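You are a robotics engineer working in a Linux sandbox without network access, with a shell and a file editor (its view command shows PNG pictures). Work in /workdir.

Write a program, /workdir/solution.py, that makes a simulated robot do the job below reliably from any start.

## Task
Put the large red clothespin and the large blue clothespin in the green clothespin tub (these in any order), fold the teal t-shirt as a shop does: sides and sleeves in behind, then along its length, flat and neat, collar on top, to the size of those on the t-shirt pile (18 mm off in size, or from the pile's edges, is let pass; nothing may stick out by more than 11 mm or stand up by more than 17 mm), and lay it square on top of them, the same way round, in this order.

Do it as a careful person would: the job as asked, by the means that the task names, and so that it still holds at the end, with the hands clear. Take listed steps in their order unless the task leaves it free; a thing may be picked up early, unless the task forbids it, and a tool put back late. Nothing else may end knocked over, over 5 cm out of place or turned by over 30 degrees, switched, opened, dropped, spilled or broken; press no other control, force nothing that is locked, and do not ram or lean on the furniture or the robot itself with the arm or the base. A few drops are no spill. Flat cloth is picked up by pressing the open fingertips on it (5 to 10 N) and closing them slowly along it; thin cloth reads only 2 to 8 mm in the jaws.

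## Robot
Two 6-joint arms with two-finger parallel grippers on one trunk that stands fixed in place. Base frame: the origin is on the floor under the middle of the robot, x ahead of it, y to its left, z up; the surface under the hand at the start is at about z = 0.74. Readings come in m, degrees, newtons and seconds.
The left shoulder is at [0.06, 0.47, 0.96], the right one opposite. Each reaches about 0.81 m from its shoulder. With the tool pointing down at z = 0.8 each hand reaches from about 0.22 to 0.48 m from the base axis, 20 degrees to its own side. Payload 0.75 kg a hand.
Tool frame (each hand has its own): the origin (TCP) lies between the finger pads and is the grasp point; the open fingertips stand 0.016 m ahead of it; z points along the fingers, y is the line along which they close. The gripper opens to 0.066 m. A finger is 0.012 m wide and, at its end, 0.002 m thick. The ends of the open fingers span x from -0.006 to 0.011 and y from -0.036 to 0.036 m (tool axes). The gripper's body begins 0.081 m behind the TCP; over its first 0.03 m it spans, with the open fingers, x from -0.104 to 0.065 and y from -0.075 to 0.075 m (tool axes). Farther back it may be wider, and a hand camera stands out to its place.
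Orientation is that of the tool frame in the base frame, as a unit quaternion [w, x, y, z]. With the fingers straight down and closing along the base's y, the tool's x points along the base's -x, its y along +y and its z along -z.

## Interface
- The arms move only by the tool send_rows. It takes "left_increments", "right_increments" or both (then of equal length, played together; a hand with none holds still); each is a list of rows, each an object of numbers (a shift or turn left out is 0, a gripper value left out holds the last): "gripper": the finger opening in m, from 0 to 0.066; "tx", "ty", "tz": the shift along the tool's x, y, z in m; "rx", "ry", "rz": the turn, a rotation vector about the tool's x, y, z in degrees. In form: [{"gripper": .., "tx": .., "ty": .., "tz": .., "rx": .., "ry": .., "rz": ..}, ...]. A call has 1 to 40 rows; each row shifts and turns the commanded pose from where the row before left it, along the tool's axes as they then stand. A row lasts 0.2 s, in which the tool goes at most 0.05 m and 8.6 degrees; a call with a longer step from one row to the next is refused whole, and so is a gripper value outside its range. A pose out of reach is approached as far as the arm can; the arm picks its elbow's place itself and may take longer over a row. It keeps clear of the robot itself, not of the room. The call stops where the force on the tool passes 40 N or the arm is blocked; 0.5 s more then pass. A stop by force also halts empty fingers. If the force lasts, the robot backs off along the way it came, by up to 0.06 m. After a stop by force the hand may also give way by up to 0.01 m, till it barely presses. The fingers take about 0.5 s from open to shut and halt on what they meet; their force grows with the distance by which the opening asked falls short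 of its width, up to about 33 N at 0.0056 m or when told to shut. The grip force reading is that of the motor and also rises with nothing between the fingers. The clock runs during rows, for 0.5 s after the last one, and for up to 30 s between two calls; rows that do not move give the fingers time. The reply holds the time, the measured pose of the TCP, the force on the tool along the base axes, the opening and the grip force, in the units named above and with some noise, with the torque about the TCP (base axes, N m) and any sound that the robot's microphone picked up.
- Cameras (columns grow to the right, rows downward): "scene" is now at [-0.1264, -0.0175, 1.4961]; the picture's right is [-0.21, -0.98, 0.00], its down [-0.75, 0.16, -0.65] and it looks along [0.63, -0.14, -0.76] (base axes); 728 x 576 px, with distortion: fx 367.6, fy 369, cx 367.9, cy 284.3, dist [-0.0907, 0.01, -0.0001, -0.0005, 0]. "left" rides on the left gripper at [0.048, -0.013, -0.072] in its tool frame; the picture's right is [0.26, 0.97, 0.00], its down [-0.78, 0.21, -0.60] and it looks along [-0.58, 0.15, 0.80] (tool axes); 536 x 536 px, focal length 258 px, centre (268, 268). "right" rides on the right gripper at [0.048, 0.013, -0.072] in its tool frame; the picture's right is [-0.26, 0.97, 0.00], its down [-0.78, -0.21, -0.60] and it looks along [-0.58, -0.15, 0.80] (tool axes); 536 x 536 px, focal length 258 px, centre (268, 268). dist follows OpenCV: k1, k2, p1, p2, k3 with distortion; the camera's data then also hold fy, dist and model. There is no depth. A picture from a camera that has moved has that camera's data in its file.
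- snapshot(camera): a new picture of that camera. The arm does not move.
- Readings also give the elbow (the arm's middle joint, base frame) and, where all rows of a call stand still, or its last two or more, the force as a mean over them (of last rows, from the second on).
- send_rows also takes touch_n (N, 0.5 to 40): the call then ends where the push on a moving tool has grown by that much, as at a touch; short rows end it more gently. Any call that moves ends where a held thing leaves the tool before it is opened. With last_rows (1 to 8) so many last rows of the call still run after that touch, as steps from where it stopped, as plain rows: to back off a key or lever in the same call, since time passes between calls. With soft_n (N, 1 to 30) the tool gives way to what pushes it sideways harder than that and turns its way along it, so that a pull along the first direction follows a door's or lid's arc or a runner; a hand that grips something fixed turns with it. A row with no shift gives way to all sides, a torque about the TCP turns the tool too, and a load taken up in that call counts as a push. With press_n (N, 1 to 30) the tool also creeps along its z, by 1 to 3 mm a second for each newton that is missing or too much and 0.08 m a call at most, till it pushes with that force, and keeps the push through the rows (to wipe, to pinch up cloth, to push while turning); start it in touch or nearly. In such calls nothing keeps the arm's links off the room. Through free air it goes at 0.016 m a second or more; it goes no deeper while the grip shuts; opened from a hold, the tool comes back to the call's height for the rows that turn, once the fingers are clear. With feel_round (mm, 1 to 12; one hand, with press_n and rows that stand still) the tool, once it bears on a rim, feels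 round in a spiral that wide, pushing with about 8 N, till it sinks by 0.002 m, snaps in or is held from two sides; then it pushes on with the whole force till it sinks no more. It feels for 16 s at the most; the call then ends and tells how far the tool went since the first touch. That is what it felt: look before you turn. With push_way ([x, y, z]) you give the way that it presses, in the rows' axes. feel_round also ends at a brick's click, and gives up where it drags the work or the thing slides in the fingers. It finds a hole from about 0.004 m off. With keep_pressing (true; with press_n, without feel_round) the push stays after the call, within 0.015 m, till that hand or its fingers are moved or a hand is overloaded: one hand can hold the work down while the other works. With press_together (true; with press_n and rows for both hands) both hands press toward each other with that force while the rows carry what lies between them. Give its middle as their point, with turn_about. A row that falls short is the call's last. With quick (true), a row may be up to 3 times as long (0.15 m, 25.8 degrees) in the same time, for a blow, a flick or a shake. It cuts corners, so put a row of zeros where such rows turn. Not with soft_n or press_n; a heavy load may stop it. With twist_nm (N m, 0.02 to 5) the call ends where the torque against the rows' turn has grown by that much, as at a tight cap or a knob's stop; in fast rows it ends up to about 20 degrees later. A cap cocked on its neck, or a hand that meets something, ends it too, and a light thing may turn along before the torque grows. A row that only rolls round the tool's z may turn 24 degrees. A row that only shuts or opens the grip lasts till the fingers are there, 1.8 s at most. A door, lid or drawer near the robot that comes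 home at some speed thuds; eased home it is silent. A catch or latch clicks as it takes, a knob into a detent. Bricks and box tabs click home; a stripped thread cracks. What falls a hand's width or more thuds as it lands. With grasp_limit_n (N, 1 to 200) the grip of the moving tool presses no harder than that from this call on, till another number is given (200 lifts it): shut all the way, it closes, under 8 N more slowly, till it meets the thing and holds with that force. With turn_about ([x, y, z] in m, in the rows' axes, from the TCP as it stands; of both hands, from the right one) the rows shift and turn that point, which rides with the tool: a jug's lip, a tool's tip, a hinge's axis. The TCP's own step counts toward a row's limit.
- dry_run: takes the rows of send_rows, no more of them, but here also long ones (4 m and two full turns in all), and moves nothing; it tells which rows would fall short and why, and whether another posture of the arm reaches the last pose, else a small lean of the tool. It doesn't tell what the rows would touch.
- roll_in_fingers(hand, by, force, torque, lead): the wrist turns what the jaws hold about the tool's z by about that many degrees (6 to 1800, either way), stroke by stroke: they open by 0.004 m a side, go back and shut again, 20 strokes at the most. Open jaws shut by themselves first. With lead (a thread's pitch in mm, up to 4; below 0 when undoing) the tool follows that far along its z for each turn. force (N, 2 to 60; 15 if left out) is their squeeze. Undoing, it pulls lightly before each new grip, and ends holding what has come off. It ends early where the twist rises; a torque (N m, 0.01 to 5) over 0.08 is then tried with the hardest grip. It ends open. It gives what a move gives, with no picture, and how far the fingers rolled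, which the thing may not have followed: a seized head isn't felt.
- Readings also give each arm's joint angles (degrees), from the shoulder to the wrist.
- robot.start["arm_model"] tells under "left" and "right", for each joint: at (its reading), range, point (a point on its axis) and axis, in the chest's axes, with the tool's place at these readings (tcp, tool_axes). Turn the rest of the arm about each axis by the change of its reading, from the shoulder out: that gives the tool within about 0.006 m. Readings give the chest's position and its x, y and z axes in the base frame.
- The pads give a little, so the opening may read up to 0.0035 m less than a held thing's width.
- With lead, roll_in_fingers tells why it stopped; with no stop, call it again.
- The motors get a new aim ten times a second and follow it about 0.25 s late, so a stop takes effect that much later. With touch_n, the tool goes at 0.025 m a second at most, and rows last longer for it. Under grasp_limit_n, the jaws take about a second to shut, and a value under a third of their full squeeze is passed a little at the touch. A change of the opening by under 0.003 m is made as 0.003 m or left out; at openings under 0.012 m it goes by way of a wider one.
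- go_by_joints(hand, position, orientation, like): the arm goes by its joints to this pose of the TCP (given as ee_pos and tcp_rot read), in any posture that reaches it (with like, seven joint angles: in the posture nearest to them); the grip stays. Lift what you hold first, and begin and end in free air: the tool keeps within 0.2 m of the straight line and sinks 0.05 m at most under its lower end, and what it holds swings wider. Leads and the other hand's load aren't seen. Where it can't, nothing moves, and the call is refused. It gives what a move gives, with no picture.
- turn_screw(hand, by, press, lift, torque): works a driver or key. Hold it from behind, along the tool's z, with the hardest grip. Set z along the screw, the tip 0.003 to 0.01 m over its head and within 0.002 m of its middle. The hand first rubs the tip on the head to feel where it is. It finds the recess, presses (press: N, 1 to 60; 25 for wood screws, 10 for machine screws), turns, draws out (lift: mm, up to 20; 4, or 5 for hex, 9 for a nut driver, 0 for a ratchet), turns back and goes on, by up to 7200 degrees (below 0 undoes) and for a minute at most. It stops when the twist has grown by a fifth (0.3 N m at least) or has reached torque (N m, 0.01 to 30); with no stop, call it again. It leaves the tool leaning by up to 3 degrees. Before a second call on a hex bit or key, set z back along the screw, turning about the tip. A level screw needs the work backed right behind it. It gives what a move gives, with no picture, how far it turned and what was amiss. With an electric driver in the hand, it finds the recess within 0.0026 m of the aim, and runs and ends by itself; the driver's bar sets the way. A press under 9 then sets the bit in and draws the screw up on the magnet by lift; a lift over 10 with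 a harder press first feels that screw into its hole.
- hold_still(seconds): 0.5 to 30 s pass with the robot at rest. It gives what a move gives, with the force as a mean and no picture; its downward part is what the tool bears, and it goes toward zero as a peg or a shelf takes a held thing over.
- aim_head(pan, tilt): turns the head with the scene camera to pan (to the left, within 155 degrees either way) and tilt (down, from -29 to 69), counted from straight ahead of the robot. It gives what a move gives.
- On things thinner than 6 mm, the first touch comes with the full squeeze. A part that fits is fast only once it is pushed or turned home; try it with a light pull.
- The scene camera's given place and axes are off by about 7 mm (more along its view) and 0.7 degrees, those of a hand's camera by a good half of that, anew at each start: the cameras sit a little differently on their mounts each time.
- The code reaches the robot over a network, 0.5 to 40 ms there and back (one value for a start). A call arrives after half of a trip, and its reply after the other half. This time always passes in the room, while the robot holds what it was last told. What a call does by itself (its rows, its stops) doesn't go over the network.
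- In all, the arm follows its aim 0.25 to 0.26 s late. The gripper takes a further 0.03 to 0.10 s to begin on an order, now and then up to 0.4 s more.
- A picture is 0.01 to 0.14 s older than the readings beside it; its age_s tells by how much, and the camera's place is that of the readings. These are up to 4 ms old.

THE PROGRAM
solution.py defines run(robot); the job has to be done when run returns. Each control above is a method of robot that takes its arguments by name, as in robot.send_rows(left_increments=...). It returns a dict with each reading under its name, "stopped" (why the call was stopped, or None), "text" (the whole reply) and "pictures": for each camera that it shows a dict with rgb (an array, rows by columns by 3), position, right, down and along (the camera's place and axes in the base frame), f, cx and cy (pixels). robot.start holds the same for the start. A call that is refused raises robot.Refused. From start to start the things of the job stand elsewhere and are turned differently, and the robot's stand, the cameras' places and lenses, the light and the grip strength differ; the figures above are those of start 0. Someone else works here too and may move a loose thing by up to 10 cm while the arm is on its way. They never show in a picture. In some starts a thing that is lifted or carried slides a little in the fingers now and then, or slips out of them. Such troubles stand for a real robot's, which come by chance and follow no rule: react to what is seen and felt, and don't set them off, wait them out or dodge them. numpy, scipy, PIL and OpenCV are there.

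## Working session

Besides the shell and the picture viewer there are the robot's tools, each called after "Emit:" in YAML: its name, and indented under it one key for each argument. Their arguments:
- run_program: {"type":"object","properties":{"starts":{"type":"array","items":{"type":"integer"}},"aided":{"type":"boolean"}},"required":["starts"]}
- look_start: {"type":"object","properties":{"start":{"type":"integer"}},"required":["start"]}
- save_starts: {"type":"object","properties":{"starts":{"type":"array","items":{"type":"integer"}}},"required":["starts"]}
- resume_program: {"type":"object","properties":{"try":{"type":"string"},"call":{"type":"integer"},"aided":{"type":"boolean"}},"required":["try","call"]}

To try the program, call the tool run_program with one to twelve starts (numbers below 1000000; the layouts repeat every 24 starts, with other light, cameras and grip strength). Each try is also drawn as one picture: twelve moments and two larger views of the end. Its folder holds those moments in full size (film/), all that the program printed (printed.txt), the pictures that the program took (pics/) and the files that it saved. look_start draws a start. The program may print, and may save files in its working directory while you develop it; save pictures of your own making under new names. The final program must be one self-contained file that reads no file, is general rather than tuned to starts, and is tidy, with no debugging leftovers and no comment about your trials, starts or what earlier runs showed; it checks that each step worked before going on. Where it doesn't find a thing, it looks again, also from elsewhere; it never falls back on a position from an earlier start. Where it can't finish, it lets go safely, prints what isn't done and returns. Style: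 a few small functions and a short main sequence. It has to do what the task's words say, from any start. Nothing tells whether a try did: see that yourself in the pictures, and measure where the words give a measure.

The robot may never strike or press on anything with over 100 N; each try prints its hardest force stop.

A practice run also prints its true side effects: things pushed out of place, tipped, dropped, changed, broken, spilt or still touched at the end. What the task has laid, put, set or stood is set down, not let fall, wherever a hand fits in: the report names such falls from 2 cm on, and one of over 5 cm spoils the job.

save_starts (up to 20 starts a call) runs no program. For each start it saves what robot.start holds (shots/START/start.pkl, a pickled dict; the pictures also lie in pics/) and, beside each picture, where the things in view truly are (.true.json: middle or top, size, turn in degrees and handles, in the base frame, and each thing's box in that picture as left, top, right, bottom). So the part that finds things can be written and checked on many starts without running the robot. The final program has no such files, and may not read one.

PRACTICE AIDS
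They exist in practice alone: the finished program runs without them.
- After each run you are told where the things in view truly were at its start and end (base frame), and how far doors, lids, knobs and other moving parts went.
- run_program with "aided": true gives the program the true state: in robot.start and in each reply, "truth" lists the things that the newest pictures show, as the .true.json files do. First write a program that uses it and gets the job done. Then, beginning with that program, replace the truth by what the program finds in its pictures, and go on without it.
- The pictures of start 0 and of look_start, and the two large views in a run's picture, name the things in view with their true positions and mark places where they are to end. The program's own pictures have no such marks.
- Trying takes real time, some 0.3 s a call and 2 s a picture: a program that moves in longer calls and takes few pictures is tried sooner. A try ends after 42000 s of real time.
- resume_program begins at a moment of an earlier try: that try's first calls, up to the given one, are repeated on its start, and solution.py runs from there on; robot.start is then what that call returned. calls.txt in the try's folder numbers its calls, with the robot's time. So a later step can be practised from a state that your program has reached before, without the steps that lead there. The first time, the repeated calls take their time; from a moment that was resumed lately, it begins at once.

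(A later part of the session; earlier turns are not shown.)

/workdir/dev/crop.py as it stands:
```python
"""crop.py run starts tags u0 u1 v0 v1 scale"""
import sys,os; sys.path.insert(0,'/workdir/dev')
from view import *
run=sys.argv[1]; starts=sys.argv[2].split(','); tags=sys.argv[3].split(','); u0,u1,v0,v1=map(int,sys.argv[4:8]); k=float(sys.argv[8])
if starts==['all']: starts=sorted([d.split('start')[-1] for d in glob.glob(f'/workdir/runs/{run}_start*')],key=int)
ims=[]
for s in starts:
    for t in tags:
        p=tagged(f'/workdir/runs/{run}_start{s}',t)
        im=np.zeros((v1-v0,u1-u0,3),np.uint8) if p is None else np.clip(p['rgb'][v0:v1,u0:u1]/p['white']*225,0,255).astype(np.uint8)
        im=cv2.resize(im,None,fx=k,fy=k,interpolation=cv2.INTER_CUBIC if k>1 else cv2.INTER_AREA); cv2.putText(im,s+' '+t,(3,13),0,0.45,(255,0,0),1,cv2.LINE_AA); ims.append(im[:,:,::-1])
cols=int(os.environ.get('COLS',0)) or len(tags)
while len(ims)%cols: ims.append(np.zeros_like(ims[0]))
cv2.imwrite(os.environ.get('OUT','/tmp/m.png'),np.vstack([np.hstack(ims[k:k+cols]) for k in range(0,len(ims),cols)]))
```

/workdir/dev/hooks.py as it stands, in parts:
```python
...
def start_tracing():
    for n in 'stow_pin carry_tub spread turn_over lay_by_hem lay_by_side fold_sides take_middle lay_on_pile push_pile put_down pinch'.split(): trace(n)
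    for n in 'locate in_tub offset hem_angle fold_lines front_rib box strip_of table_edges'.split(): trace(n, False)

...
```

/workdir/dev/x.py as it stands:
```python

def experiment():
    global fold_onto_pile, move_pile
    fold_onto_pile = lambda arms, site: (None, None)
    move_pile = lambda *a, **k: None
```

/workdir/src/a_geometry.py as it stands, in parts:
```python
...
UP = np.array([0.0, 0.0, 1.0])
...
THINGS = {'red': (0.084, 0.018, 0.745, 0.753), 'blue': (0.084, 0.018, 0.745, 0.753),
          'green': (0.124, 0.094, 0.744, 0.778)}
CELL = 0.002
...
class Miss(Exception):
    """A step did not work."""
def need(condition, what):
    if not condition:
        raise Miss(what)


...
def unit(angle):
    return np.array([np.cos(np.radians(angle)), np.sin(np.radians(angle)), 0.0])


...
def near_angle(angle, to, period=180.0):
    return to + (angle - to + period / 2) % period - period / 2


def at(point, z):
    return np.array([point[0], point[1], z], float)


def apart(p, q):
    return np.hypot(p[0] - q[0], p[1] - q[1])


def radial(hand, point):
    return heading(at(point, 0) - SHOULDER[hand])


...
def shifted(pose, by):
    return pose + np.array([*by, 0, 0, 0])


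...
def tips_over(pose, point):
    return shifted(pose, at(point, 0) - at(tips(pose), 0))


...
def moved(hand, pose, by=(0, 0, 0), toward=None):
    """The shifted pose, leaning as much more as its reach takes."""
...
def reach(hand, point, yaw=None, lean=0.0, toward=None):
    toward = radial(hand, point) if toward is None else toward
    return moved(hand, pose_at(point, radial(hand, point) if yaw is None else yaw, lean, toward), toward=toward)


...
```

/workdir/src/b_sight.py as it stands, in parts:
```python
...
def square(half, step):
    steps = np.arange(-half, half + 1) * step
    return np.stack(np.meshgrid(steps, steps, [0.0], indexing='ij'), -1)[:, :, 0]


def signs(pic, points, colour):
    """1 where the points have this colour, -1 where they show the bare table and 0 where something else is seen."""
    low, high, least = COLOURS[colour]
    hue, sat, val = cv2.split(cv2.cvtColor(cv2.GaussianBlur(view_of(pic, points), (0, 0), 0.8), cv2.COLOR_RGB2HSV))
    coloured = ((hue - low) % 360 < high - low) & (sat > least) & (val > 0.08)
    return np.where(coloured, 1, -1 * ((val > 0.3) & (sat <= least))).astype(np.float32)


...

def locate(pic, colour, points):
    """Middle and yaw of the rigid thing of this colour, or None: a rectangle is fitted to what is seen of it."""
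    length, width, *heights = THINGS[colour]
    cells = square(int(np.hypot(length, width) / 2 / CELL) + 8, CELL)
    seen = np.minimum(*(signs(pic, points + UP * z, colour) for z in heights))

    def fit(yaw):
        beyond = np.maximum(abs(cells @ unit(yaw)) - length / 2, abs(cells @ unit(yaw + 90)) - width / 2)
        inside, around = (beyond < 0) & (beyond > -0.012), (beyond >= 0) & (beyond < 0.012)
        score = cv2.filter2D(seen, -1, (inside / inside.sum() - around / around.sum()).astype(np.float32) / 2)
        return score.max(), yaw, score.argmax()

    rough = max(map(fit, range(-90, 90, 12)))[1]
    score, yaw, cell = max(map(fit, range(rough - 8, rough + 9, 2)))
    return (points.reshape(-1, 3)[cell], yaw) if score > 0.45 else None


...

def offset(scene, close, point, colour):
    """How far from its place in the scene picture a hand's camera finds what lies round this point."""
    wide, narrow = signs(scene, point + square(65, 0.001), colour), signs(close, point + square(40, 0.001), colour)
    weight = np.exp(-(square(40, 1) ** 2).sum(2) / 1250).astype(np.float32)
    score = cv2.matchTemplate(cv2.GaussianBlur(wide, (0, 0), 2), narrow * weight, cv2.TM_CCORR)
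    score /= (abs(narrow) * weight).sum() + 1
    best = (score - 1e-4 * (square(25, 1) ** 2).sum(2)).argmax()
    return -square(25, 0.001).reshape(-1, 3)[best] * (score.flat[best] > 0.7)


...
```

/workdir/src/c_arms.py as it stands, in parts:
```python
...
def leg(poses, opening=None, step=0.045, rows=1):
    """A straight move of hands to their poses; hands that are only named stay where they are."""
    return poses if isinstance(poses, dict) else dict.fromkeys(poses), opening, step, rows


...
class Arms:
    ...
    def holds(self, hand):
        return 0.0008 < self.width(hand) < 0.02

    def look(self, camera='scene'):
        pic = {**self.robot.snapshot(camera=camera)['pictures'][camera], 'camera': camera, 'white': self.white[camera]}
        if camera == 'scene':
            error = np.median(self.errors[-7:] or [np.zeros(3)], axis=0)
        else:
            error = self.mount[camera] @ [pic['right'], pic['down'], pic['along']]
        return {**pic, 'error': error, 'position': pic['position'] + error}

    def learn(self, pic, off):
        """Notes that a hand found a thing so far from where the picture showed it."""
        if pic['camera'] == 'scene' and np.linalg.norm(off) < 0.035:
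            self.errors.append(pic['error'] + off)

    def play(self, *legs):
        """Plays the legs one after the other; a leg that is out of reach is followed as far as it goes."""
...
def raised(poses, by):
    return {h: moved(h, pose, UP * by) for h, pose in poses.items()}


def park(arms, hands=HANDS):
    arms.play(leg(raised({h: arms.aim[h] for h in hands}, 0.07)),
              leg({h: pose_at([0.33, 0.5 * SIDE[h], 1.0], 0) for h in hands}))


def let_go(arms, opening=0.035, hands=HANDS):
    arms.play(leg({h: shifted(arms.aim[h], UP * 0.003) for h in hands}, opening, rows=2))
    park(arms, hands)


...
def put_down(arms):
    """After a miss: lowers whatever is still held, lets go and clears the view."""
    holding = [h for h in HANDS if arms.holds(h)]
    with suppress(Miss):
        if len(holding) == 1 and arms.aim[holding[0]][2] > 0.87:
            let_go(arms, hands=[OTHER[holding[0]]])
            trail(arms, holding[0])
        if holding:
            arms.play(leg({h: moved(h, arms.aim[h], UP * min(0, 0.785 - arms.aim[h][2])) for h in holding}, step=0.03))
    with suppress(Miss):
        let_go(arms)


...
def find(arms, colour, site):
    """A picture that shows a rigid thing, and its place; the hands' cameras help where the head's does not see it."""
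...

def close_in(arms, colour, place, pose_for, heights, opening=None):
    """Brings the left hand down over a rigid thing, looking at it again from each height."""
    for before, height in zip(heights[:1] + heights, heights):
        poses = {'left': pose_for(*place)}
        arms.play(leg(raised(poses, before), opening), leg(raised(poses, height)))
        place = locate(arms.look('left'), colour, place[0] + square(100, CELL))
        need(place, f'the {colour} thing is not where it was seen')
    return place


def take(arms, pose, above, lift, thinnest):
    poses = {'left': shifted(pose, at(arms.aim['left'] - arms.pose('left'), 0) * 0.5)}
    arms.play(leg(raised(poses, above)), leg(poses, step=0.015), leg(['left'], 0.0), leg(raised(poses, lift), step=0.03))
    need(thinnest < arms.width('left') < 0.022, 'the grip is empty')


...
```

Emit:
run_program:
  starts: [2,6,8,9,11,12,13,14,18,19,20,21]
  aided: true

```text
start 2: the program ran to its end; ended at 72 s after 52 calls; force stops 0; side effects: none; picture: runs/021_start2/film.png
truly, at the start (base frame, m): large red clothespin middle [0.337, 0.084, 0.748], turned -100.0 degrees; peg tub top [0.615, 0.159, 0.744], turned -80.0 degrees; large blue clothespin middle [0.461, 0.142, 0.748], turned -122.0 degrees; teal t-shirt middle [0.473, -0.277, 0.768], its own corners (two of the hem, then the upper outer ends) [[0.466, -0.319, 0.743], [0.411, -0.292, 0.741], [0.523, -0.143, 0.741], [0.498, -0.361, 0.745]], the middle of its top edge [0.518, -0.337, 0.742], 22% lying open; green clothespin tub middle [0.615, 0.159, 0.76], turned -80.0 degrees
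truly, at the end (base frame, m): large red clothespin middle [0.602, 0.154, 0.752], turned -89.0 degrees; peg tub top [0.612, 0.16, 0.744], turned -78.0 degrees; large blue clothespin middle [0.641, 0.154, 0.752], turned -67.0 degrees; teal t-shirt middle [0.473, -0.277, 0.768], its own corners (two of the hem, then the upper outer ends) [[0.466, -0.319, 0.743], [0.411, -0.292, 0.741], [0.523, -0.143, 0.741], [0.498, -0.361, 0.745]], the middle of its top edge [0.518, -0.337, 0.742], 22% lying open; folded orange t-shirt middle [0.484, -0.687, 0.771], turned -75.0 degrees; folded yellow t-shirt middle [0.494, -0.674, 0.75], turned -77.0 degrees; red shop towel middle [0.673, 0.626, 0.758], its own corners [[0.629, 0.635, 0.741], [0.593, 0.568, 0.755], [0.711, 0.477, 0.742], [0.691, 0.753, 0.741]], 33% lying open

start 6: the program ran to its end; ended at 72 s after 56 calls; force stops 0; side effects: none; picture: runs/021_start6/film.png
truly, at the start (base frame, m): large red clothespin middle [0.328, 0.131, 0.748], turned -88.0 degrees; peg tub top [0.586, 0.096, 0.744], turned -123.0 degrees; large blue clothespin middle [0.397, 0.208, 0.748], turned 88.0 degrees; teal t-shirt middle [0.536, -0.2, 0.768], its own corners (two of the hem, then the upper outer ends) [[0.551, -0.24, 0.743], [0.489, -0.244, 0.741], [0.513, -0.059, 0.741], [0.599, -0.261, 0.745]], the middle of its top edge [0.605, -0.229, 0.742], 22% lying open; green clothespin tub middle [0.586, 0.096, 0.76], turned -123.0 degrees
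truly, at the end (base frame, m): large red clothespin middle [0.599, 0.084, 0.752], turned -115.0 degrees; peg tub top [0.585, 0.097, 0.744], turned -123.0 degrees; large blue clothespin middle [0.595, 0.078, 0.768], turned 56.0 degrees; teal t-shirt middle [0.536, -0.2, 0.768], its own corners (two of the hem, then the upper outer ends) [[0.551, -0.24, 0.743], [0.489, -0.244, 0.741], [0.513, -0.059, 0.741], [0.599, -0.261, 0.745]], the middle of its top edge [0.605, -0.229, 0.742], 22% lying open; folded orange t-shirt middle [0.531, -0.591, 0.771], turned -68.0 degrees; folded yellow t-shirt middle [0.539, -0.58, 0.75], turned -70.0 degrees
Not done: fold the t-shirt onto the pile; put the pile back; put the tub back (the green thing is not where it was seen)

start 8: the program ran to its end; ended at 67 s after 52 calls; force stops 0; side effects: none; picture: runs/021_start8/film.png
truly, at the start (base frame, m): large red clothespin middle [0.302, 0.129, 0.748], turned 104.0 degrees; peg tub top [0.541, 0.194, 0.744], turned -76.0 degrees; large blue clothespin middle [0.419, 0.132, 0.748], turned -59.0 degrees; teal t-shirt middle [0.525, -0.199, 0.768], its own corners (two of the hem, then the upper outer ends) [[0.531, -0.242, 0.743], [0.47, -0.232, 0.741], [0.534, -0.057, 0.741], [0.574, -0.272, 0.745]], the middle of its top edge [0.586, -0.243, 0.742], 22% lying open; green clothespin tub middle [0.541, 0.194, 0.76], turned -76.0 degrees
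truly, at the end (base frame, m): large red clothespin middle [0.516, 0.194, 0.752], turned 106.0 degrees; peg tub top [0.537, 0.199, 0.744], turned -75.0 degrees; large blue clothespin middle [0.551, 0.202, 0.752], turned -74.0 degrees; teal t-shirt middle [0.525, -0.199, 0.768], its own corners (two of the hem, then the upper outer ends) [[0.531, -0.242, 0.743], [0.47, -0.232, 0.741], [0.534, -0.057, 0.741], [0.574, -0.272, 0.745]], the middle of its top edge [0.586, -0.243, 0.742], 22% lying open; folded orange t-shirt middle [0.466, -0.619, 0.771], turned -98.0 degrees; folded yellow t-shirt middle [0.476, -0.623, 0.75], turned -101.0 degrees; red shop towel middle [0.673, 0.626, 0.758], its own corners [[0.629, 0.635, 0.741], [0.593, 0.568, 0.755], [0.711, 0.477, 0.742], [0.691, 0.753, 0.741]], 33% lying open; green clothespin tub middle [0.537, 0.199, 0.76], turned -75.0 degrees

start 9: the program ran to its end; ended at 75 s after 51 calls; force stops 0; side effects: none; picture: runs/021_start9/film.png
truly, at the start (base frame, m): large red clothespin middle [0.278, 0.006, 0.748], turned -94.0 degrees; peg tub top [0.449, 0.037, 0.744], turned -39.0 degrees; large blue clothespin middle [0.309, 0.103, 0.748], turned -128.0 degrees; teal t-shirt middle [0.43, -0.231, 0.768], its own corners (two of the hem, then the upper outer ends) [[0.433, -0.274, 0.743], [0.372, -0.26, 0.741], [0.448, -0.09, 0.741], [0.473, -0.308, 0.745]], the middle of its top edge [0.487, -0.28, 0.742], 22% lying open; green clothespin tub middle [0.449, 0.037, 0.76], turned -39.0 degrees
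truly, at the end (base frame, m): large red clothespin middle [0.437, 0.026, 0.752], turned -38.0 degrees; peg tub top [0.445, 0.041, 0.744], turned -38.0 degrees; large blue clothespin middle [0.452, 0.048, 0.752], turned -41.0 degrees; teal t-shirt middle [0.43, -0.231, 0.768], its own corners (two of the hem, then the upper outer ends) [[0.433, -0.274, 0.743], [0.372, -0.26, 0.741], [0.448, -0.09, 0.741], [0.473, -0.308, 0.745]], the middle of its top edge [0.487, -0.28, 0.742], 22% lying open; folded orange t-shirt middle [0.366, -0.667, 0.771], turned -102.0 degrees; folded yellow t-shirt middle [0.376, -0.67, 0.75], turned -105.0 degrees; red shop towel middle [0.573, 0.626, 0.758], its own corners [[0.529, 0.635, 0.741], [0.493, 0.568, 0.755], [0.611, 0.477, 0.742], [0.591, 0.753, 0.741]], 33% lying open

start 11: the program ran to its end; ended at 80 s after 56 calls; force stops 0; side effects: large blue clothespin was let fall 2 cm into its place; picture: runs/021_start11/film.png
truly, at the start (base frame, m): large red clothespin middle [0.256, 0.036, 0.748], turned -63.0 degrees; peg tub top [0.522, 0.044, 0.744], turned -114.0 degrees; large blue clothespin middle [0.375, 0.152, 0.748], turned -128.0 degrees; teal t-shirt middle [0.32, -0.222, 0.768], its own corners (two of the hem, then the upper outer ends) [[0.329, -0.264, 0.743], [0.267, -0.259, 0.741], [0.318, -0.08, 0.741], [0.373, -0.292, 0.745]], the middle of its top edge [0.384, -0.262, 0.742], 22% lying open; green clothespin tub middle [0.522, 0.044, 0.76], turned -114.0 degrees
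truly, at the end (base frame, m): large red clothespin middle [0.636, 0.351, 0.752], turned -114.0 degrees; peg tub top [0.658, 0.353, 0.744], turned -112.0 degrees; large blue clothespin middle [0.682, 0.335, 0.752], turned -113.0 degrees; teal t-shirt middle [0.32, -0.222, 0.768], its own corners (two of the hem, then the upper outer ends) [[0.329, -0.264, 0.743], [0.267, -0.259, 0.741], [0.318, -0.08, 0.741], [0.373, -0.292, 0.745]], the middle of its top edge [0.384, -0.262, 0.742], 22% lying open; folded orange t-shirt middle [0.425, -0.617, 0.771], turned -83.0 degrees; folded yellow t-shirt middle [0.437, -0.607, 0.75], turned -86.0 degrees; red shop towel middle [0.573, 0.627, 0.758], its own corners [[0.529, 0.635, 0.741], [0.493, 0.568, 0.755], [0.611, 0.478, 0.742], [0.59, 0.754, 0.741]], 33% lying open; green clothespin tub middle [0.658, 0.353, 0.76], turned -112.0 degrees
Not done: fold the t-shirt onto the pile; put the pile back; put the tub back (the green thing is not where it was seen)

start 12: the program ran to its end; ended at 68 s after 51 calls; force stops 0; side effects: none; picture: runs/021_start12/film.png
truly, at the start (base frame, m): large red clothespin middle [0.276, 0.227, 0.748], turned -65.0 degrees; peg tub top [0.604, 0.17, 0.744], turned -71.0 degrees; large blue clothespin middle [0.475, 0.315, 0.748], turned -68.0 degrees; teal t-shirt middle [0.474, -0.005, 0.768], its own corners (two of the hem, then the upper outer ends) [[0.487, -0.046, 0.743], [0.425, -0.047, 0.741], [0.457, 0.137, 0.741], [0.534, -0.069, 0.745]], the middle of its top edge [0.541, -0.037, 0.742], 22% lying open; green clothespin tub middle [0.604, 0.17, 0.76], turned -71.0 degrees
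truly, at the end (base frame, m): large red clothespin middle [0.596, 0.17, 0.752], turned -70.0 degrees; peg tub top [0.61, 0.172, 0.744], turned -73.0 degrees; large blue clothespin middle [0.624, 0.189, 0.752], turned -70.0 degrees; teal t-shirt middle [0.474, -0.005, 0.768], its own corners (two of the hem, then the upper outer ends) [[0.487, -0.046, 0.743], [0.425, -0.047, 0.741], [0.457, 0.137, 0.741], [0.534, -0.069, 0.745]], the middle of its top edge [0.541, -0.037, 0.742], 22% lying open; folded orange t-shirt middle [0.392, -0.465, 0.771], turned -83.0 degrees; folded yellow t-shirt middle [0.404, -0.455, 0.75], turned -86.0 degrees

start 13: the program ran to its end; ended at 72 s after 52 calls; force stops 0; side effects: none; picture: runs/021_start13/film.png
truly, at the start (base frame, m): large red clothespin middle [0.28, 0.212, 0.748], turned 21.0 degrees; peg tub top [0.545, 0.276, 0.744], turned -82.0 degrees; large blue clothespin middle [0.433, 0.366, 0.748], turned -117.0 degrees; teal t-shirt middle [0.456, -0.052, 0.768], its own corners (two of the hem, then the upper outer ends) [[0.463, -0.095, 0.743], [0.402, -0.086, 0.741], [0.463, 0.09, 0.741], [0.506, -0.125, 0.745]], the middle of its top edge [0.518, -0.095, 0.742], 22% lying open; green clothespin tub middle [0.545, 0.276, 0.76], turned -82.0 degrees; folded orange t-shirt middle [0.413, -0.352, 0.771], turned -119.0 degrees; folded yellow t-shirt middle [0.423, -0.349, 0.75], turned -122.0 degrees
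truly, at the end (base frame, m): large red clothespin middle [0.537, 0.281, 0.752], turned -82.0 degrees; peg tub top [0.552, 0.283, 0.744], turned -80.0 degrees; large blue clothespin middle [0.585, 0.301, 0.752], turned 102.0 degrees; teal t-shirt middle [0.456, -0.052, 0.768], its own corners (two of the hem, then the upper outer ends) [[0.463, -0.095, 0.743], [0.402, -0.086, 0.741], [0.463, 0.09, 0.741], [0.506, -0.125, 0.745]], the middle of its top edge [0.518, -0.095, 0.742], 22% lying open; folded orange t-shirt middle [0.413, -0.352, 0.771], turned -119.0 degrees; folded yellow t-shirt middle [0.423, -0.349, 0.75], turned -122.0 degrees; green clothespin tub middle [0.552, 0.283, 0.76], turned -80.0 degrees

start 14: the program ran to its end; ended at 69 s after 52 calls; force stops 0; side effects: none; picture: runs/021_start14/film.png
truly, at the start (base frame, m): large red clothespin middle [0.257, 0.2, 0.748], turned -89.0 degrees; peg tub top [0.592, 0.271, 0.744], turned -51.0 degrees; large blue clothespin middle [0.337, 0.189, 0.748], turned -130.0 degrees; teal t-shirt middle [0.475, -0.059, 0.768], its own corners (two of the hem, then the upper outer ends) [[0.478, -0.102, 0.743], [0.418, -0.089, 0.741], [0.491, 0.082, 0.741], [0.519, -0.136, 0.745]], the middle of its top edge [0.533, -0.107, 0.742], 22% lying open; green clothespin tub middle [0.592, 0.271, 0.76], turned -51.0 degrees; folded orange t-shirt middle [0.453, -0.384, 0.771], turned -64.0 degrees; folded yellow t-shirt middle [0.46, -0.376, 0.75], turned -66.0 degrees
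truly, at the end (base frame, m): large red clothespin middle [0.582, 0.25, 0.752], turned -53.0 degrees; peg tub top [0.6, 0.273, 0.744], turned -52.0 degrees; large blue clothespin middle [0.607, 0.256, 0.752], turned -49.0 degrees; teal t-shirt middle [0.475, -0.059, 0.768], its own corners (two of the hem, then the upper outer ends) [[0.478, -0.102, 0.743], [0.418, -0.089, 0.741], [0.491, 0.082, 0.741], [0.519, -0.136, 0.745]], the middle of its top edge [0.533, -0.107, 0.742], 22% lying open; folded orange t-shirt middle [0.453, -0.384, 0.771], turned -64.0 degrees; folded yellow t-shirt middle [0.46, -0.376, 0.75], turned -66.0 degrees; green clothespin tub middle [0.6, 0.273, 0.76], turned -52.0 degrees

start 18: the program ran to its end; ended at 76 s after 52 calls; force stops 0; side effects: none; picture: runs/021_start18/film.png
truly, at the start (base frame, m): large red clothespin middle [0.262, 0.069, 0.748], turned -87.0 degrees; peg tub top [0.461, 0.0, 0.744], turned -110.0 degrees; large blue clothespin middle [0.329, 0.073, 0.748], turned -135.0 degrees; teal t-shirt middle [0.411, -0.387, 0.768], its own corners (two of the hem, then the upper outer ends) [[0.424, -0.428, 0.743], [0.362, -0.429, 0.741], [0.395, -0.245, 0.741], [0.471, -0.451, 0.745]], the middle of its top edge [0.478, -0.42, 0.742], 22% lying open; green clothespin tub middle [0.461, 0.0, 0.76], turned -110.0 degrees; folded orange t-shirt middle [0.373, -0.708, 0.771], turned -117.0 degrees; folded yellow t-shirt middle [0.383, -0.704, 0.75], turned -120.0 degrees
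truly, at the end (base frame, m): large red clothespin middle [0.425, 0.015, 0.752], turned -102.0 degrees; peg tub top [0.456, 0.008, 0.744], turned -104.0 degrees; large blue clothespin middle [0.441, 0.003, 0.752], turned -100.0 degrees; teal t-shirt middle [0.411, -0.387, 0.768], its own corners (two of the hem, then the upper outer ends) [[0.424, -0.428, 0.743], [0.362, -0.429, 0.741], [0.395, -0.245, 0.741], [0.471, -0.451, 0.745]], the middle of its top edge [0.478, -0.42, 0.742], 22% lying open; folded orange t-shirt middle [0.373, -0.708, 0.771], turned -117.0 degrees; folded yellow t-shirt middle [0.383, -0.704, 0.75], turned -120.0 degrees; red shop towel middle [0.573, 0.526, 0.758], its own corners [[0.529, 0.535, 0.741], [0.493, 0.468, 0.755], [0.611, 0.377, 0.742], [0.591, 0.653, 0.741]], 33% lying open

start 19: the program ran to its end; ended at 72 s after 56 calls; force stops 0; side effects: none; picture: runs/021_start19/film.png
truly, at the start (base frame, m): large red clothespin middle [0.452, 0.007, 0.748], turned 63.0 degrees; peg tub top [0.631, 0.127, 0.744], turned -70.0 degrees; large blue clothespin middle [0.51, 0.204, 0.748], turned -94.0 degrees; teal t-shirt middle [0.446, -0.228, 0.768], its own corners (two of the hem, then the upper outer ends) [[0.441, -0.271, 0.743], [0.384, -0.246, 0.741], [0.491, -0.093, 0.741], [0.474, -0.312, 0.745]], the middle of its top edge [0.494, -0.286, 0.742], 22% lying open; green clothespin tub middle [0.631, 0.127, 0.76], turned -70.0 degrees
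truly, at the end (base frame, m): large red clothespin middle [0.631, 0.128, 0.752], turned 115.0 degrees; peg tub top [0.631, 0.127, 0.744], turned -70.0 degrees; large blue clothespin middle [0.663, 0.122, 0.752], turned -60.0 degrees; teal t-shirt middle [0.446, -0.228, 0.768], its own corners (two of the hem, then the upper outer ends) [[0.441, -0.271, 0.743], [0.384, -0.246, 0.741], [0.491, -0.093, 0.741], [0.474, -0.312, 0.745]], the middle of its top edge [0.494, -0.286, 0.742], 22% lying open; folded orange t-shirt middle [0.498, -0.674, 0.771], turned -82.0 degrees; folded yellow t-shirt middle [0.51, -0.663, 0.75], turned -84.0 degrees; red shop towel middle [0.673, 0.626, 0.758], its own corners [[0.629, 0.635, 0.741], [0.593, 0.568, 0.755], [0.711, 0.477, 0.742], [0.691, 0.753, 0.741]], 33% lying open
Not done: fold the t-shirt onto the pile; put the pile back; put the tub back (the green thing is not where it was seen)

start 20: the program ran to its end; ended at 68 s after 50 calls; force stops 0; side effects: none; picture: runs/021_start20/film.png
truly, at the start (base frame, m): large red clothespin middle [0.285, 0.12, 0.748], turned -59.0 degrees; peg tub top [0.571, 0.119, 0.744], turned -115.0 degrees; large blue clothespin middle [0.381, 0.124, 0.748], turned -80.0 degrees; teal t-shirt middle [0.467, -0.245, 0.768], its own corners (two of the hem, then the upper outer ends) [[0.464, -0.289, 0.743], [0.406, -0.266, 0.741], [0.504, -0.108, 0.741], [0.499, -0.327, 0.745]], the middle of its top edge [0.517, -0.301, 0.742], 22% lying open; green clothespin tub middle [0.571, 0.119, 0.76], turned -115.0 degrees
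truly, at the end (base frame, m): large red clothespin middle [0.596, 0.094, 0.752], turned -116.0 degrees; peg tub top [0.571, 0.119, 0.744], turned -115.0 degrees; large blue clothespin middle [0.579, 0.114, 0.752], turned -123.0 degrees; teal t-shirt middle [0.467, -0.245, 0.768], its own corners (two of the hem, then the upper outer ends) [[0.464, -0.289, 0.743], [0.406, -0.266, 0.741], [0.504, -0.108, 0.741], [0.499, -0.327, 0.745]], the middle of its top edge [0.517, -0.301, 0.742], 22% lying open; folded orange t-shirt middle [0.439, -0.568, 0.771], turned -118.0 degrees; folded yellow t-shirt middle [0.449, -0.564, 0.75], turned -121.0 degrees; red shop towel middle [0.623, 0.676, 0.758], its own corners [[0.579, 0.685, 0.741], [0.543, 0.618, 0.755], [0.661, 0.527, 0.742], [0.641, 0.803, 0.741]], 33% lying open
Not done: fold the t-shirt onto the pile; put the pile back; put the tub back (the green thing is not where it was seen)

start 21: the program ran to its end; ended at 75 s after 53 calls; force stops 0; side effects: none; picture: runs/021_start21/film.png
truly, at the start (base frame, m): large red clothespin middle [0.396, 0.128, 0.748], turned 42.0 degrees; peg tub top [0.639, 0.137, 0.744], turned -83.0 degrees; large blue clothespin middle [0.454, 0.251, 0.748], turned -148.0 degrees; teal t-shirt middle [0.517, -0.209, 0.768], its own corners (two of the hem, then the upper outer ends) [[0.53, -0.25, 0.743], [0.468, -0.25, 0.741], [0.503, -0.067, 0.741], [0.577, -0.274, 0.745]], the middle of its top edge [0.585, -0.242, 0.742], 22% lying open
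truly, at the end (base frame, m): large red clothespin middle [0.607, 0.151, 0.752], turned 112.0 degrees; peg tub top [0.632, 0.145, 0.744], turned -76.0 degrees; large blue clothespin middle [0.632, 0.153, 0.752], turned 120.0 degrees; teal t-shirt middle [0.517, -0.209, 0.768], its own corners (two of the hem, then the upper outer ends) [[0.53, -0.25, 0.743], [0.468, -0.25, 0.741], [0.503, -0.067, 0.741], [0.577, -0.274, 0.745]], the middle of its top edge [0.585, -0.242, 0.742], 22% lying open; folded orange t-shirt middle [0.624, -0.509, 0.771], turned -94.0 degrees; folded yellow t-shirt middle [0.633, -0.509, 0.75], turned -97.0 degrees
```

```bash
cd /workdir; grep -v '!!' runs/021_start6/log.txt | cut -c1-190 | head -90; COLS=6 python3 dev/crop.py 021 6,19,20,11 closeinL2,stowpinL0,closeinL5,stowpinL1,closeinL6,closeinL7 0 536 0 536 0.48
```

```text
#2 t=3.8 r=4 l [0.331 0.498 1.002] [ 0  1 -1] err=[ 1 -3  2] F=[1.5, -0.4, 3.2] w=0.066
#2 t=3.8 r=4 r [ 0.33  -0.5    0.998] [0 0 1] err=[ 0  0 -2] F=[7.2, -0.7, 1.2] w=0.066
#3 snap scene init0 own=[[0.551, -0.24, 0.743], [0.489, -0.244, 0.741], [0.513, -0.059, 0.741], [0.599, -0.261, 0.745]] neck=[0.605, -0.229, 0.742] open=0.22 top=0.819  [0. 0. 0.]
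<< table_edges [0.25, 0.508]
#4 t=5.9 r=7 r [ 0.6   -0.599  1.113] [ 0 22 -4] err=[ 0  1 -7] F=[-13.1, 4.1, -7.0] w=0.066
#5 snap scene seepile0 own=[[0.551, -0.24, 0.743], [0.489, -0.244, 0.741], [0.513, -0.059, 0.741], [0.599, -0.261, 0.745]] neck=[0.605, -0.229, 0.742] open=0.22 top=0.819  [0. 0. 0.]
#6 t=8.5 r=11 r [ 0.33  -0.504  0.996] [0 0 1] err=[ 0 -4 -4] F=[6.2, -3.0, 1.6] w=0.066
>> stow_pin [{'left': 0.508, 'near': 0.285, 'y': 0.0}, 'red', -0.016]
#7 snap scene find0 own=[[0.551, -0.24, 0.743], [0.489, -0.244, 0.741], [0.513, -0.059, 0.741], [0.599, -0.261, 0.745]] neck=[0.605, -0.229, 0.742] open=0.22 top=0.819  [0. 0. 0.]
<< locate [[0.578, 0.09, 0.0], 58]
<< in_tub False
#8 snap scene find1 own=[[0.551, -0.24, 0.743], [0.489, -0.244, 0.741], [0.513, -0.059, 0.741], [0.599, -0.261, 0.745]] neck=[0.605, -0.229, 0.742] open=0.22 top=0.819  [0. 0. 0.]
<< locate [[0.324, 0.124, 0.0], -90]
#9 t=13.2 r=17 l [0.322 0.126 0.847] [-90   0   0] err=[-2  2  0] F=[-5.5, 7.8, -0.3] w=0.0441
#10 snap left closeinL0 
<< locate [[0.322, 0.122, 0.0], -86]
#11 t=14.4 r=19 l [0.324 0.122 0.795] [-86   1   0] err=[2 0 3] F=[1.8, -0.3, 2.2] w=0.0441
#12 snap left closeinL1 
<< locate [[0.324, 0.124, 0.0], -86]
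#13 t=17.3 r=23 l [0.32  0.127 0.824] [-86  -1   1] err=[-2  3 -8] F=[-1.1, 1.2, -5.4] w=0.0152
#14 t=19.2 r=26 l [0.564 0.097 0.834] [-122   10   -8] err=[ 0 -2 -3] F=[-15.5, 11.2, 0.1] w=0.0152
#15 snap left closeinL2 
<< locate None
MISS stow_pin the green thing is not where it was seen
>> put_down []
#16 t=20.2 r=28 l [0.566 0.095 0.789] [-122   10   -8] err=[ 2 -3  4] F=[2.7, -2.0, 2.6] w=0.0152
#17 t=21.1 r=30 l [0.563 0.098 0.786] [-122   10   -8] err=[-2 -1 -2] F=[-9.4, 6.9, 2.5] w=0.035
#17 t=21.1 r=30 r [ 0.326 -0.503  0.995] [ 0 -1  1] err=[-4 -3 -8] F=[-0.9, -1.9, -3.4] w=0.0346
#18 t=25.3 r=34 l [0.332 0.5   0.996] [-1  0 -1] err=[ 2  0 -4] F=[6.3, -0.2, 1.3] w=0.035
#18 t=25.3 r=34 r [ 0.329 -0.5    1.001] [0 0 1] err=[-1  0  1] F=[0.5, 0.9, 2.7] w=0.0346
>> stow_pin [{'left': 0.508, 'near': 0.285, 'y': 0.0}, 'red', -0.016]
#19 snap scene find2 own=[[0.551, -0.24, 0.743], [0.489, -0.244, 0.741], [0.513, -0.059, 0.741], [0.599, -0.261, 0.745]] neck=[0.605, -0.229, 0.742] open=0.22 top=0.819  [0. 0. 0.]
<< locate [[0.578, 0.088, 0.0], 56]
<< in_tub True
>> stow_pin [{'left': 0.508, 'near': 0.285, 'y': 0.0}, 'blue', 0.016]
#20 snap scene find3 own=[[0.551, -0.24, 0.743], [0.489, -0.244, 0.741], [0.513, -0.059, 0.741], [0.599, -0.261, 0.745]] neck=[0.605, -0.229, 0.742] open=0.22 top=0.819  [0. 0. 0.]
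<< locate [[0.578, 0.088, 0.0], 56]
<< in_tub False
#21 snap scene find4 own=[[0.551, -0.24, 0.743], [0.489, -0.244, 0.741], [0.513, -0.059, 0.741], [0.599, -0.261, 0.745]] neck=[0.605, -0.229, 0.742] open=0.22 top=0.819  [0. 0. 0.]
<< locate [[0.39, 0.198, 0.0], -90]
#22 t=30.0 r=44 l [0.389 0.199 0.847] [-90   0   0] err=[-1  1  0] F=[-7.4, 5.1, 0.3] w=0.0437
#23 snap left closeinL3 
<< locate [[0.394, 0.198, 0.0], -90]
#24 t=31.2 r=45 l [0.395 0.194 0.798] [-90   0  -1] err=[ 1 -4  6] F=[1.1, -2.0, 3.1] w=0.0437
#25 snap left closeinL4 
<< locate [[0.394, 0.202, 0.0], -90]
#26 t=34.1 r=49 l [0.388 0.204 0.825] [-90  -1   0] err=[-6  0 -7] F=[-0.1, -0.3, -5.4] w=0.0148
#27 t=36.0 r=52 l [0.586 0.074 0.835] [-124   18  -14] err=[-5 -5 -2] F=[-14.8, 10.4, -0.2] w=0.0148
#28 snap left closeinL5 
<< locate None
MISS stow_pin the green thing is not where it was seen
>> put_down []
#29 t=37.1 r=54 l [0.59  0.075 0.791] [-124   19  -14] err=[-2 -4  6] F=[1.9, -2.3, 2.8] w=0.0148
#30 t=38.0 r=55 l [0.588 0.076 0.786] [-124   18  -14] err=[-3 -3 -3] F=[1.1, -2.0, 0.9] w=0.0353
#30 t=38.0 r=55 r [ 0.327 -0.5    1.   ] [0 0 1] err=[-3  0 -3] F=[-3.1, -0.6, -1.7] w=0.0346
#31 t=42.1 r=59 l [0.334 0.496 0.998] [-1  0 -1] err=[ 4 -4 -2] F=[6.4, 0.8, 1.1] w=0.0353
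#31 t=42.1 r=59 r [ 0.328 -0.5    0.999] [0 0 1] err=[-2  0 -1] F=[0.5, 0.4, 2.6] w=0.0346
>> stow_pin [{'left': 0.508, 'near': 0.285, 'y': 0.0}, 'blue', 0.016]
#32 snap scene find5 own=[[0.551, -0.24, 0.743], [0.489, -0.244, 0.741], [0.513, -0.059, 0.741], [0.599, -0.261, 0.745]] neck=[0.605, -0.229, 0.742] open=0.22 top=0.819  [0.002 0.002 0.   ]
<< locate [[0.58, 0.09, 0.0], 58]
<< in_tub True
#33 snap scene find6 own=[[0.551, -0.24, 0.743], [0.489, -0.244, 0.741], [0.513, -0.059, 0.741], [0.599, -0.261, 0.745]] neck=[0.605, -0.229, 0.742] open=0.22 top=0.819  [0.002 0.002 0.   ]
<< locate [[0.58, 0.09, 0.0], 56]
>> carry_tub [{'left': 0.508, 'near': 0.285, 'y': 0.0}, [0.659, 0.428, 0.0]]
#34 snap scene find7 own=[[0.551, -0.24, 0.743], [0.489, -0.244, 0.741], [0.513, -0.059, 0.741], [0.599, -0.261, 0.745]] neck=[0.605, -0.229, 0.742] open=0.22 top=0.819  [0.002 0.002 0.   ]
<< locate [[0.58, 0.09, 0.0], 58]
#35 t=46.7 r=68 l [0.539 0.115 0.866] [58  4 -4] err=[-1  0 -1] F=[-14.3, 11.3, -0.7] w=0.0353
#36 snap left closeinL6 
<< locate [[0.588, 0.084, 0.0], 58]
#37 t=48.0 r=69 l [0.549 0.109 0.818] [58  5 -4] err=[1 0 1] F=[-13.3, 9.5, 0.6] w=0.0353
#38 snap left closeinL7 
<< locate None
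MISS carry_tub the green thing is not where it was seen
>> put_down []
#39 t=49.1 r=71 l [0.549 0.109 0.815] [58  5 -4] err=[ 1  0 -5] F=[7.6, -5.2, 0.2] w=0.0353
#39 t=49.1 r=71 r [ 0.326 -0.5    0.998] [0 0 1] err=[-4  0 -5] F=[-4.3, 0.4, -3.1] w=0.0346
#40 t=52.2 r=74 l [0.336 0.498 0.998] [ 0  0 -1] err=[ 6 -2 -1] F=[6.9, 0.9, 1.6] w=0.0353
#40 t=52.2 r=74 r [ 0.328 -0.5    1.   ] [0 0 1] err=[-2  0  0] F=[0.3, -0.9, 3.2] w=0.0346
>> carry_tub [{'left': 0.508, 'near': 0.285, 'y': 0.0}, [0.659, 0.428, 0.0]]
#41 snap scene find8 own=[[0.551, -0.24, 0.743], [0.489, -0.244, 0.741], [0.513, -0.059, 0.741], [0.599, -0.261, 0.745]] neck=[0.605, -0.229, 0.742] open=0.22 top=0.819  [0.002 0.002 0.   ]
<< locate [[0.58, 0.09, 0.0], 56]
#42 t=55.7 r=78 l [0.54  0.116 0.87 ] [56  4 -4] err=[-1 -1  3] F=[-15.3, 12.4, -1.6] w=0.0353
#43 snap left closeinL8 
<< locate [[0.588, 0.082, 0.0], 56]
#44 t=56.9 r=80 l [0.551 0.108 0.824] [56  6 -5] err=[2 0 7] F=[1.7, -1.1, 2.7] w=0.0353
#45 snap left closeinL9 
<< locate None
MISS carry_tub the green thing is not where it was seen
>> put_down []
#46 t=58.1 r=82 l [0.549 0.109 0.822] [56  5 -4] err=[0 1 2] F=[-12.0, 9.3, 2.8] w=0.0353
```

View /tmp/m.png

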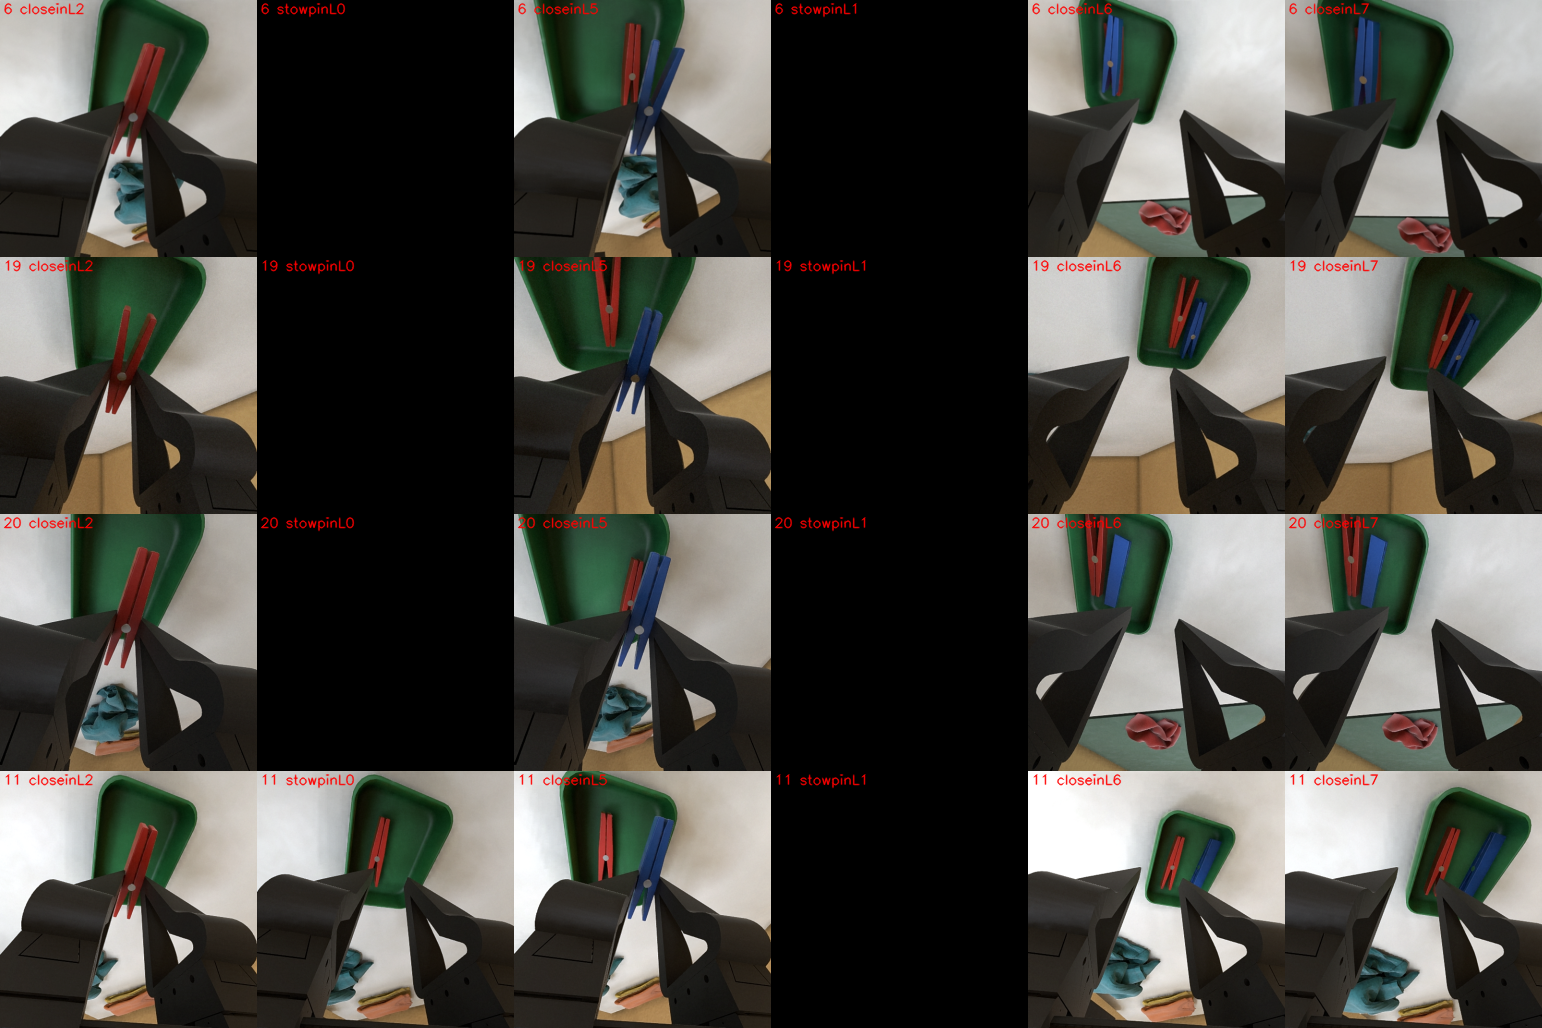

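```bash
cd /workdir; python3 - <<'EOF'
s=open('src/b_sight.py').read()
a=s.index('def locate('); b=s.index('def offset(')
s=s[:a]+'''def footprint(pic, colour, points):
    """The signs of a rigid thing's colour with its height taken out."""
    return np.minimum(*(signs(pic, points + UP * z, colour) for z in THINGS[colour][2:]))


def beyond(cells, colour, yaw):
    """How far the cells lie outside a rigid thing that stands in their middle."""
    length, width = THINGS[colour][:2]
    return np.maximum(abs(cells @ unit(yaw)) - length / 2, abs(cells @ unit(yaw + 90)) - width / 2)


def locate(pic, colour, points):
    """Middle and yaw of the rigid thing of this colour, or None: a rectangle is fitted to what is seen of it."""
    seen = footprint(pic, colour, points)

    def fit(yaw):
        out = beyond(square(45, CELL), colour, yaw)
        inside, around = (np.float32(band / band.sum()) for band in (abs(out + 0.006) < 0.006, abs(out - 0.006) < 0.006))
        score = cv2.filter2D(seen, -1, inside - around) * (cv2.filter2D(seen.clip(0), -1, inside) > 0.3)
        return score.max() / 2, yaw, score.argmax()

    rough = max(map(fit, range(-90, 90, 12)))[1]
    score, yaw, cell = max(map(fit, range(rough - 8, rough + 9, 2)))
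    return (points.reshape(-1, 3)[cell], yaw) if score > 0.4 else None


def tub_stands(pic, tub):
    cells = square(50, CELL)
    seen, out = footprint(pic, 'green', tub[0] + cells), beyond(cells, 'green', tub[1])
    return (seen[out < 0] > 0).sum() > 300 and ((seen * out > 0) & (abs(out) > 0.02)).sum() < 60


def in_tub(pic, tub, colour):
    cells = square(50, CELL)
    return (signs(pic, at(tub[0], 0.756) + cells, colour)[beyond(cells, 'green', tub[1]) < -0.004] > 0).sum() > 50


'''+s[b:]
open('src/b_sight.py','w').write(s)
s=open('src/c_arms.py').read()
s=s.replace('''        if camera == 'scene':
            error = np.median(self.errors[-7:] or [np.zeros(3)], axis=0)
        else:
            error = self.mount[camera] @ [pic['right'], pic['down'], pic['along']]
        return {**pic, 'error': error, 'position': pic['position'] + error}
''','''        error = self.scene_error() if camera == 'scene' else self.mount[camera] @ [pic['right'], pic['down'], pic['along']]
        return {**pic, 'error': error, 'position': pic['position'] + error}

    def scene_error(self):
        return np.median(self.errors[-7:] or [np.zeros(3)], axis=0)
''')
s=s.replace("UP * min(0, 0.785 - arms.aim[h][2])) for h in holding}, step=0.03))","UP * min(0, 0.765 - arms.aim[h][2])) for h in holding}, step=0.02))")
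a=s.index('def close_in(')
s=s[:a]+'''def take(arms, pose, lift, thinnest):
    poses = {'left': shifted(pose, at(arms.aim['left'] - arms.pose('left'), 0) * 0.5)}
    arms.play(leg(raised(poses, 0.03)), leg(poses, step=0.015), leg(['left'], 0.0), leg(raised(poses, lift), step=0.03))
    need(thinnest < arms.width('left') < 0.022, 'the grip is empty')


def take_pin(arms, site, colour):
    """Comes down on a clothespin, looking at it again from two heights, and lifts it."""
    def on_pin(middle, yaw):
        return reach('left', at(middle, 0.757), near_angle(yaw, radial('left', middle)))

    pic, seen = find(arms, colour, site)
    pin = seen
    for height in (0.09, 0.035):
        poses = {'left': on_pin(*pin)}
        arms.play(leg(raised(poses, 0.09), 0.045), leg(raised(poses, height)))
        pin = locate(arms.look('left'), colour, pin[0] + square(90, CELL))
        need(pin, f'the {colour} clothespin is not where it was seen')
    arms.learn(pic, pin[0] - seen[0])
    take(arms, on_pin(*pin), 0.075, 0.01)


def over_tub(arms, site, tub, pose_for, opening=None):
    """Brings the left hand over the tub, which is sought anew if it has been moved meanwhile."""
    for _ in range(3):
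        arms.play(leg(raised({'left': pose_for(*tub)}, 0.07), opening))
        if tub_stands(arms.look('left'), tub):
            return tub
        arms.play(leg({'left': reach('left', [0.32, site.left - 0.08, 0.85])}))
        tub = find(arms, 'green', site)[1]
    raise Miss('the tub is not where it was seen')


def stow_pin(arms, site, colour, aside):
    def in_lane(middle, yaw):
        yaw = near_angle(yaw, radial('left', middle))
        lane = middle + unit(yaw + 90) * aside
        return tips_over(reach('left', at(lane, 0.759), yaw), lane)

    pic, tub = find(arms, 'green', site)
    if in_tub(pic, tub, colour):
        return
    error = arms.scene_error()
    take_pin(arms, site, colour)
    tub = over_tub(arms, site, (tub[0] + arms.scene_error() - error, tub[1]), in_lane)
    need(arms.holds('left'), f'the {colour} clothespin slipped out')
    poses = {'left': shifted(in_lane(*tub), at(arms.aim['left'] - arms.pose('left'), 0) * 0.5)}
    arms.play(leg(poses, step=0.02), leg(['left'], 0.028), leg(raised(poses, 0.09)))
    need(in_tub(arms.look('left'), tub, colour), f'the {colour} clothespin is not in the tub')
    park(arms, ['left'])


def carry_tub(arms, site, goal):
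    """Carries the tub by its nearer long wall, just clear of the table."""
    def on_wall(middle, yaw):
        way = radial('left', (middle + goal) / 2)
        wall = middle - unit(near_angle(yaw + 90, way)) * 0.046
        pose = moved('left', reach('left', at(wall, 0.777), near_angle(yaw, way)), goal - middle)
        return shifted(pose, middle - goal)

    tub = over_tub(arms, site, find(arms, 'green', site)[1], on_wall, 0.035)
    take(arms, on_wall(*tub), 0.015, 0.0008)
    poses = {'left': shifted(on_wall(*tub), goal - tub[0])}
    arms.play(leg(raised(poses, 0.015), step=0.03), leg(poses))
    let_go(arms, hands=['left'])
    need(apart(find(arms, 'green', site)[1][0], goal) < 0.025, 'the tub is not where it should be')
'''
open('src/c_arms.py','w').write(s)
s=open('dev/hooks.py').read()
s=s.replace("'locate in_tub","'locate tub_stands in_tub")
open('dev/hooks.py','w').write(s)
EOF
cat > dev/b.sh <<'EOF'
#!/bin/sh
cd /workdir && python3 dev/mk.py src/a_geometry.py src/b_sight.py src/c_arms.py src/d_shirt.py dev/hooks.py "$@" && python3 -c "import solution"
EOF
chmod +x dev/b.sh; dev/b.sh dev/x.py
```

```text
(no output)
```

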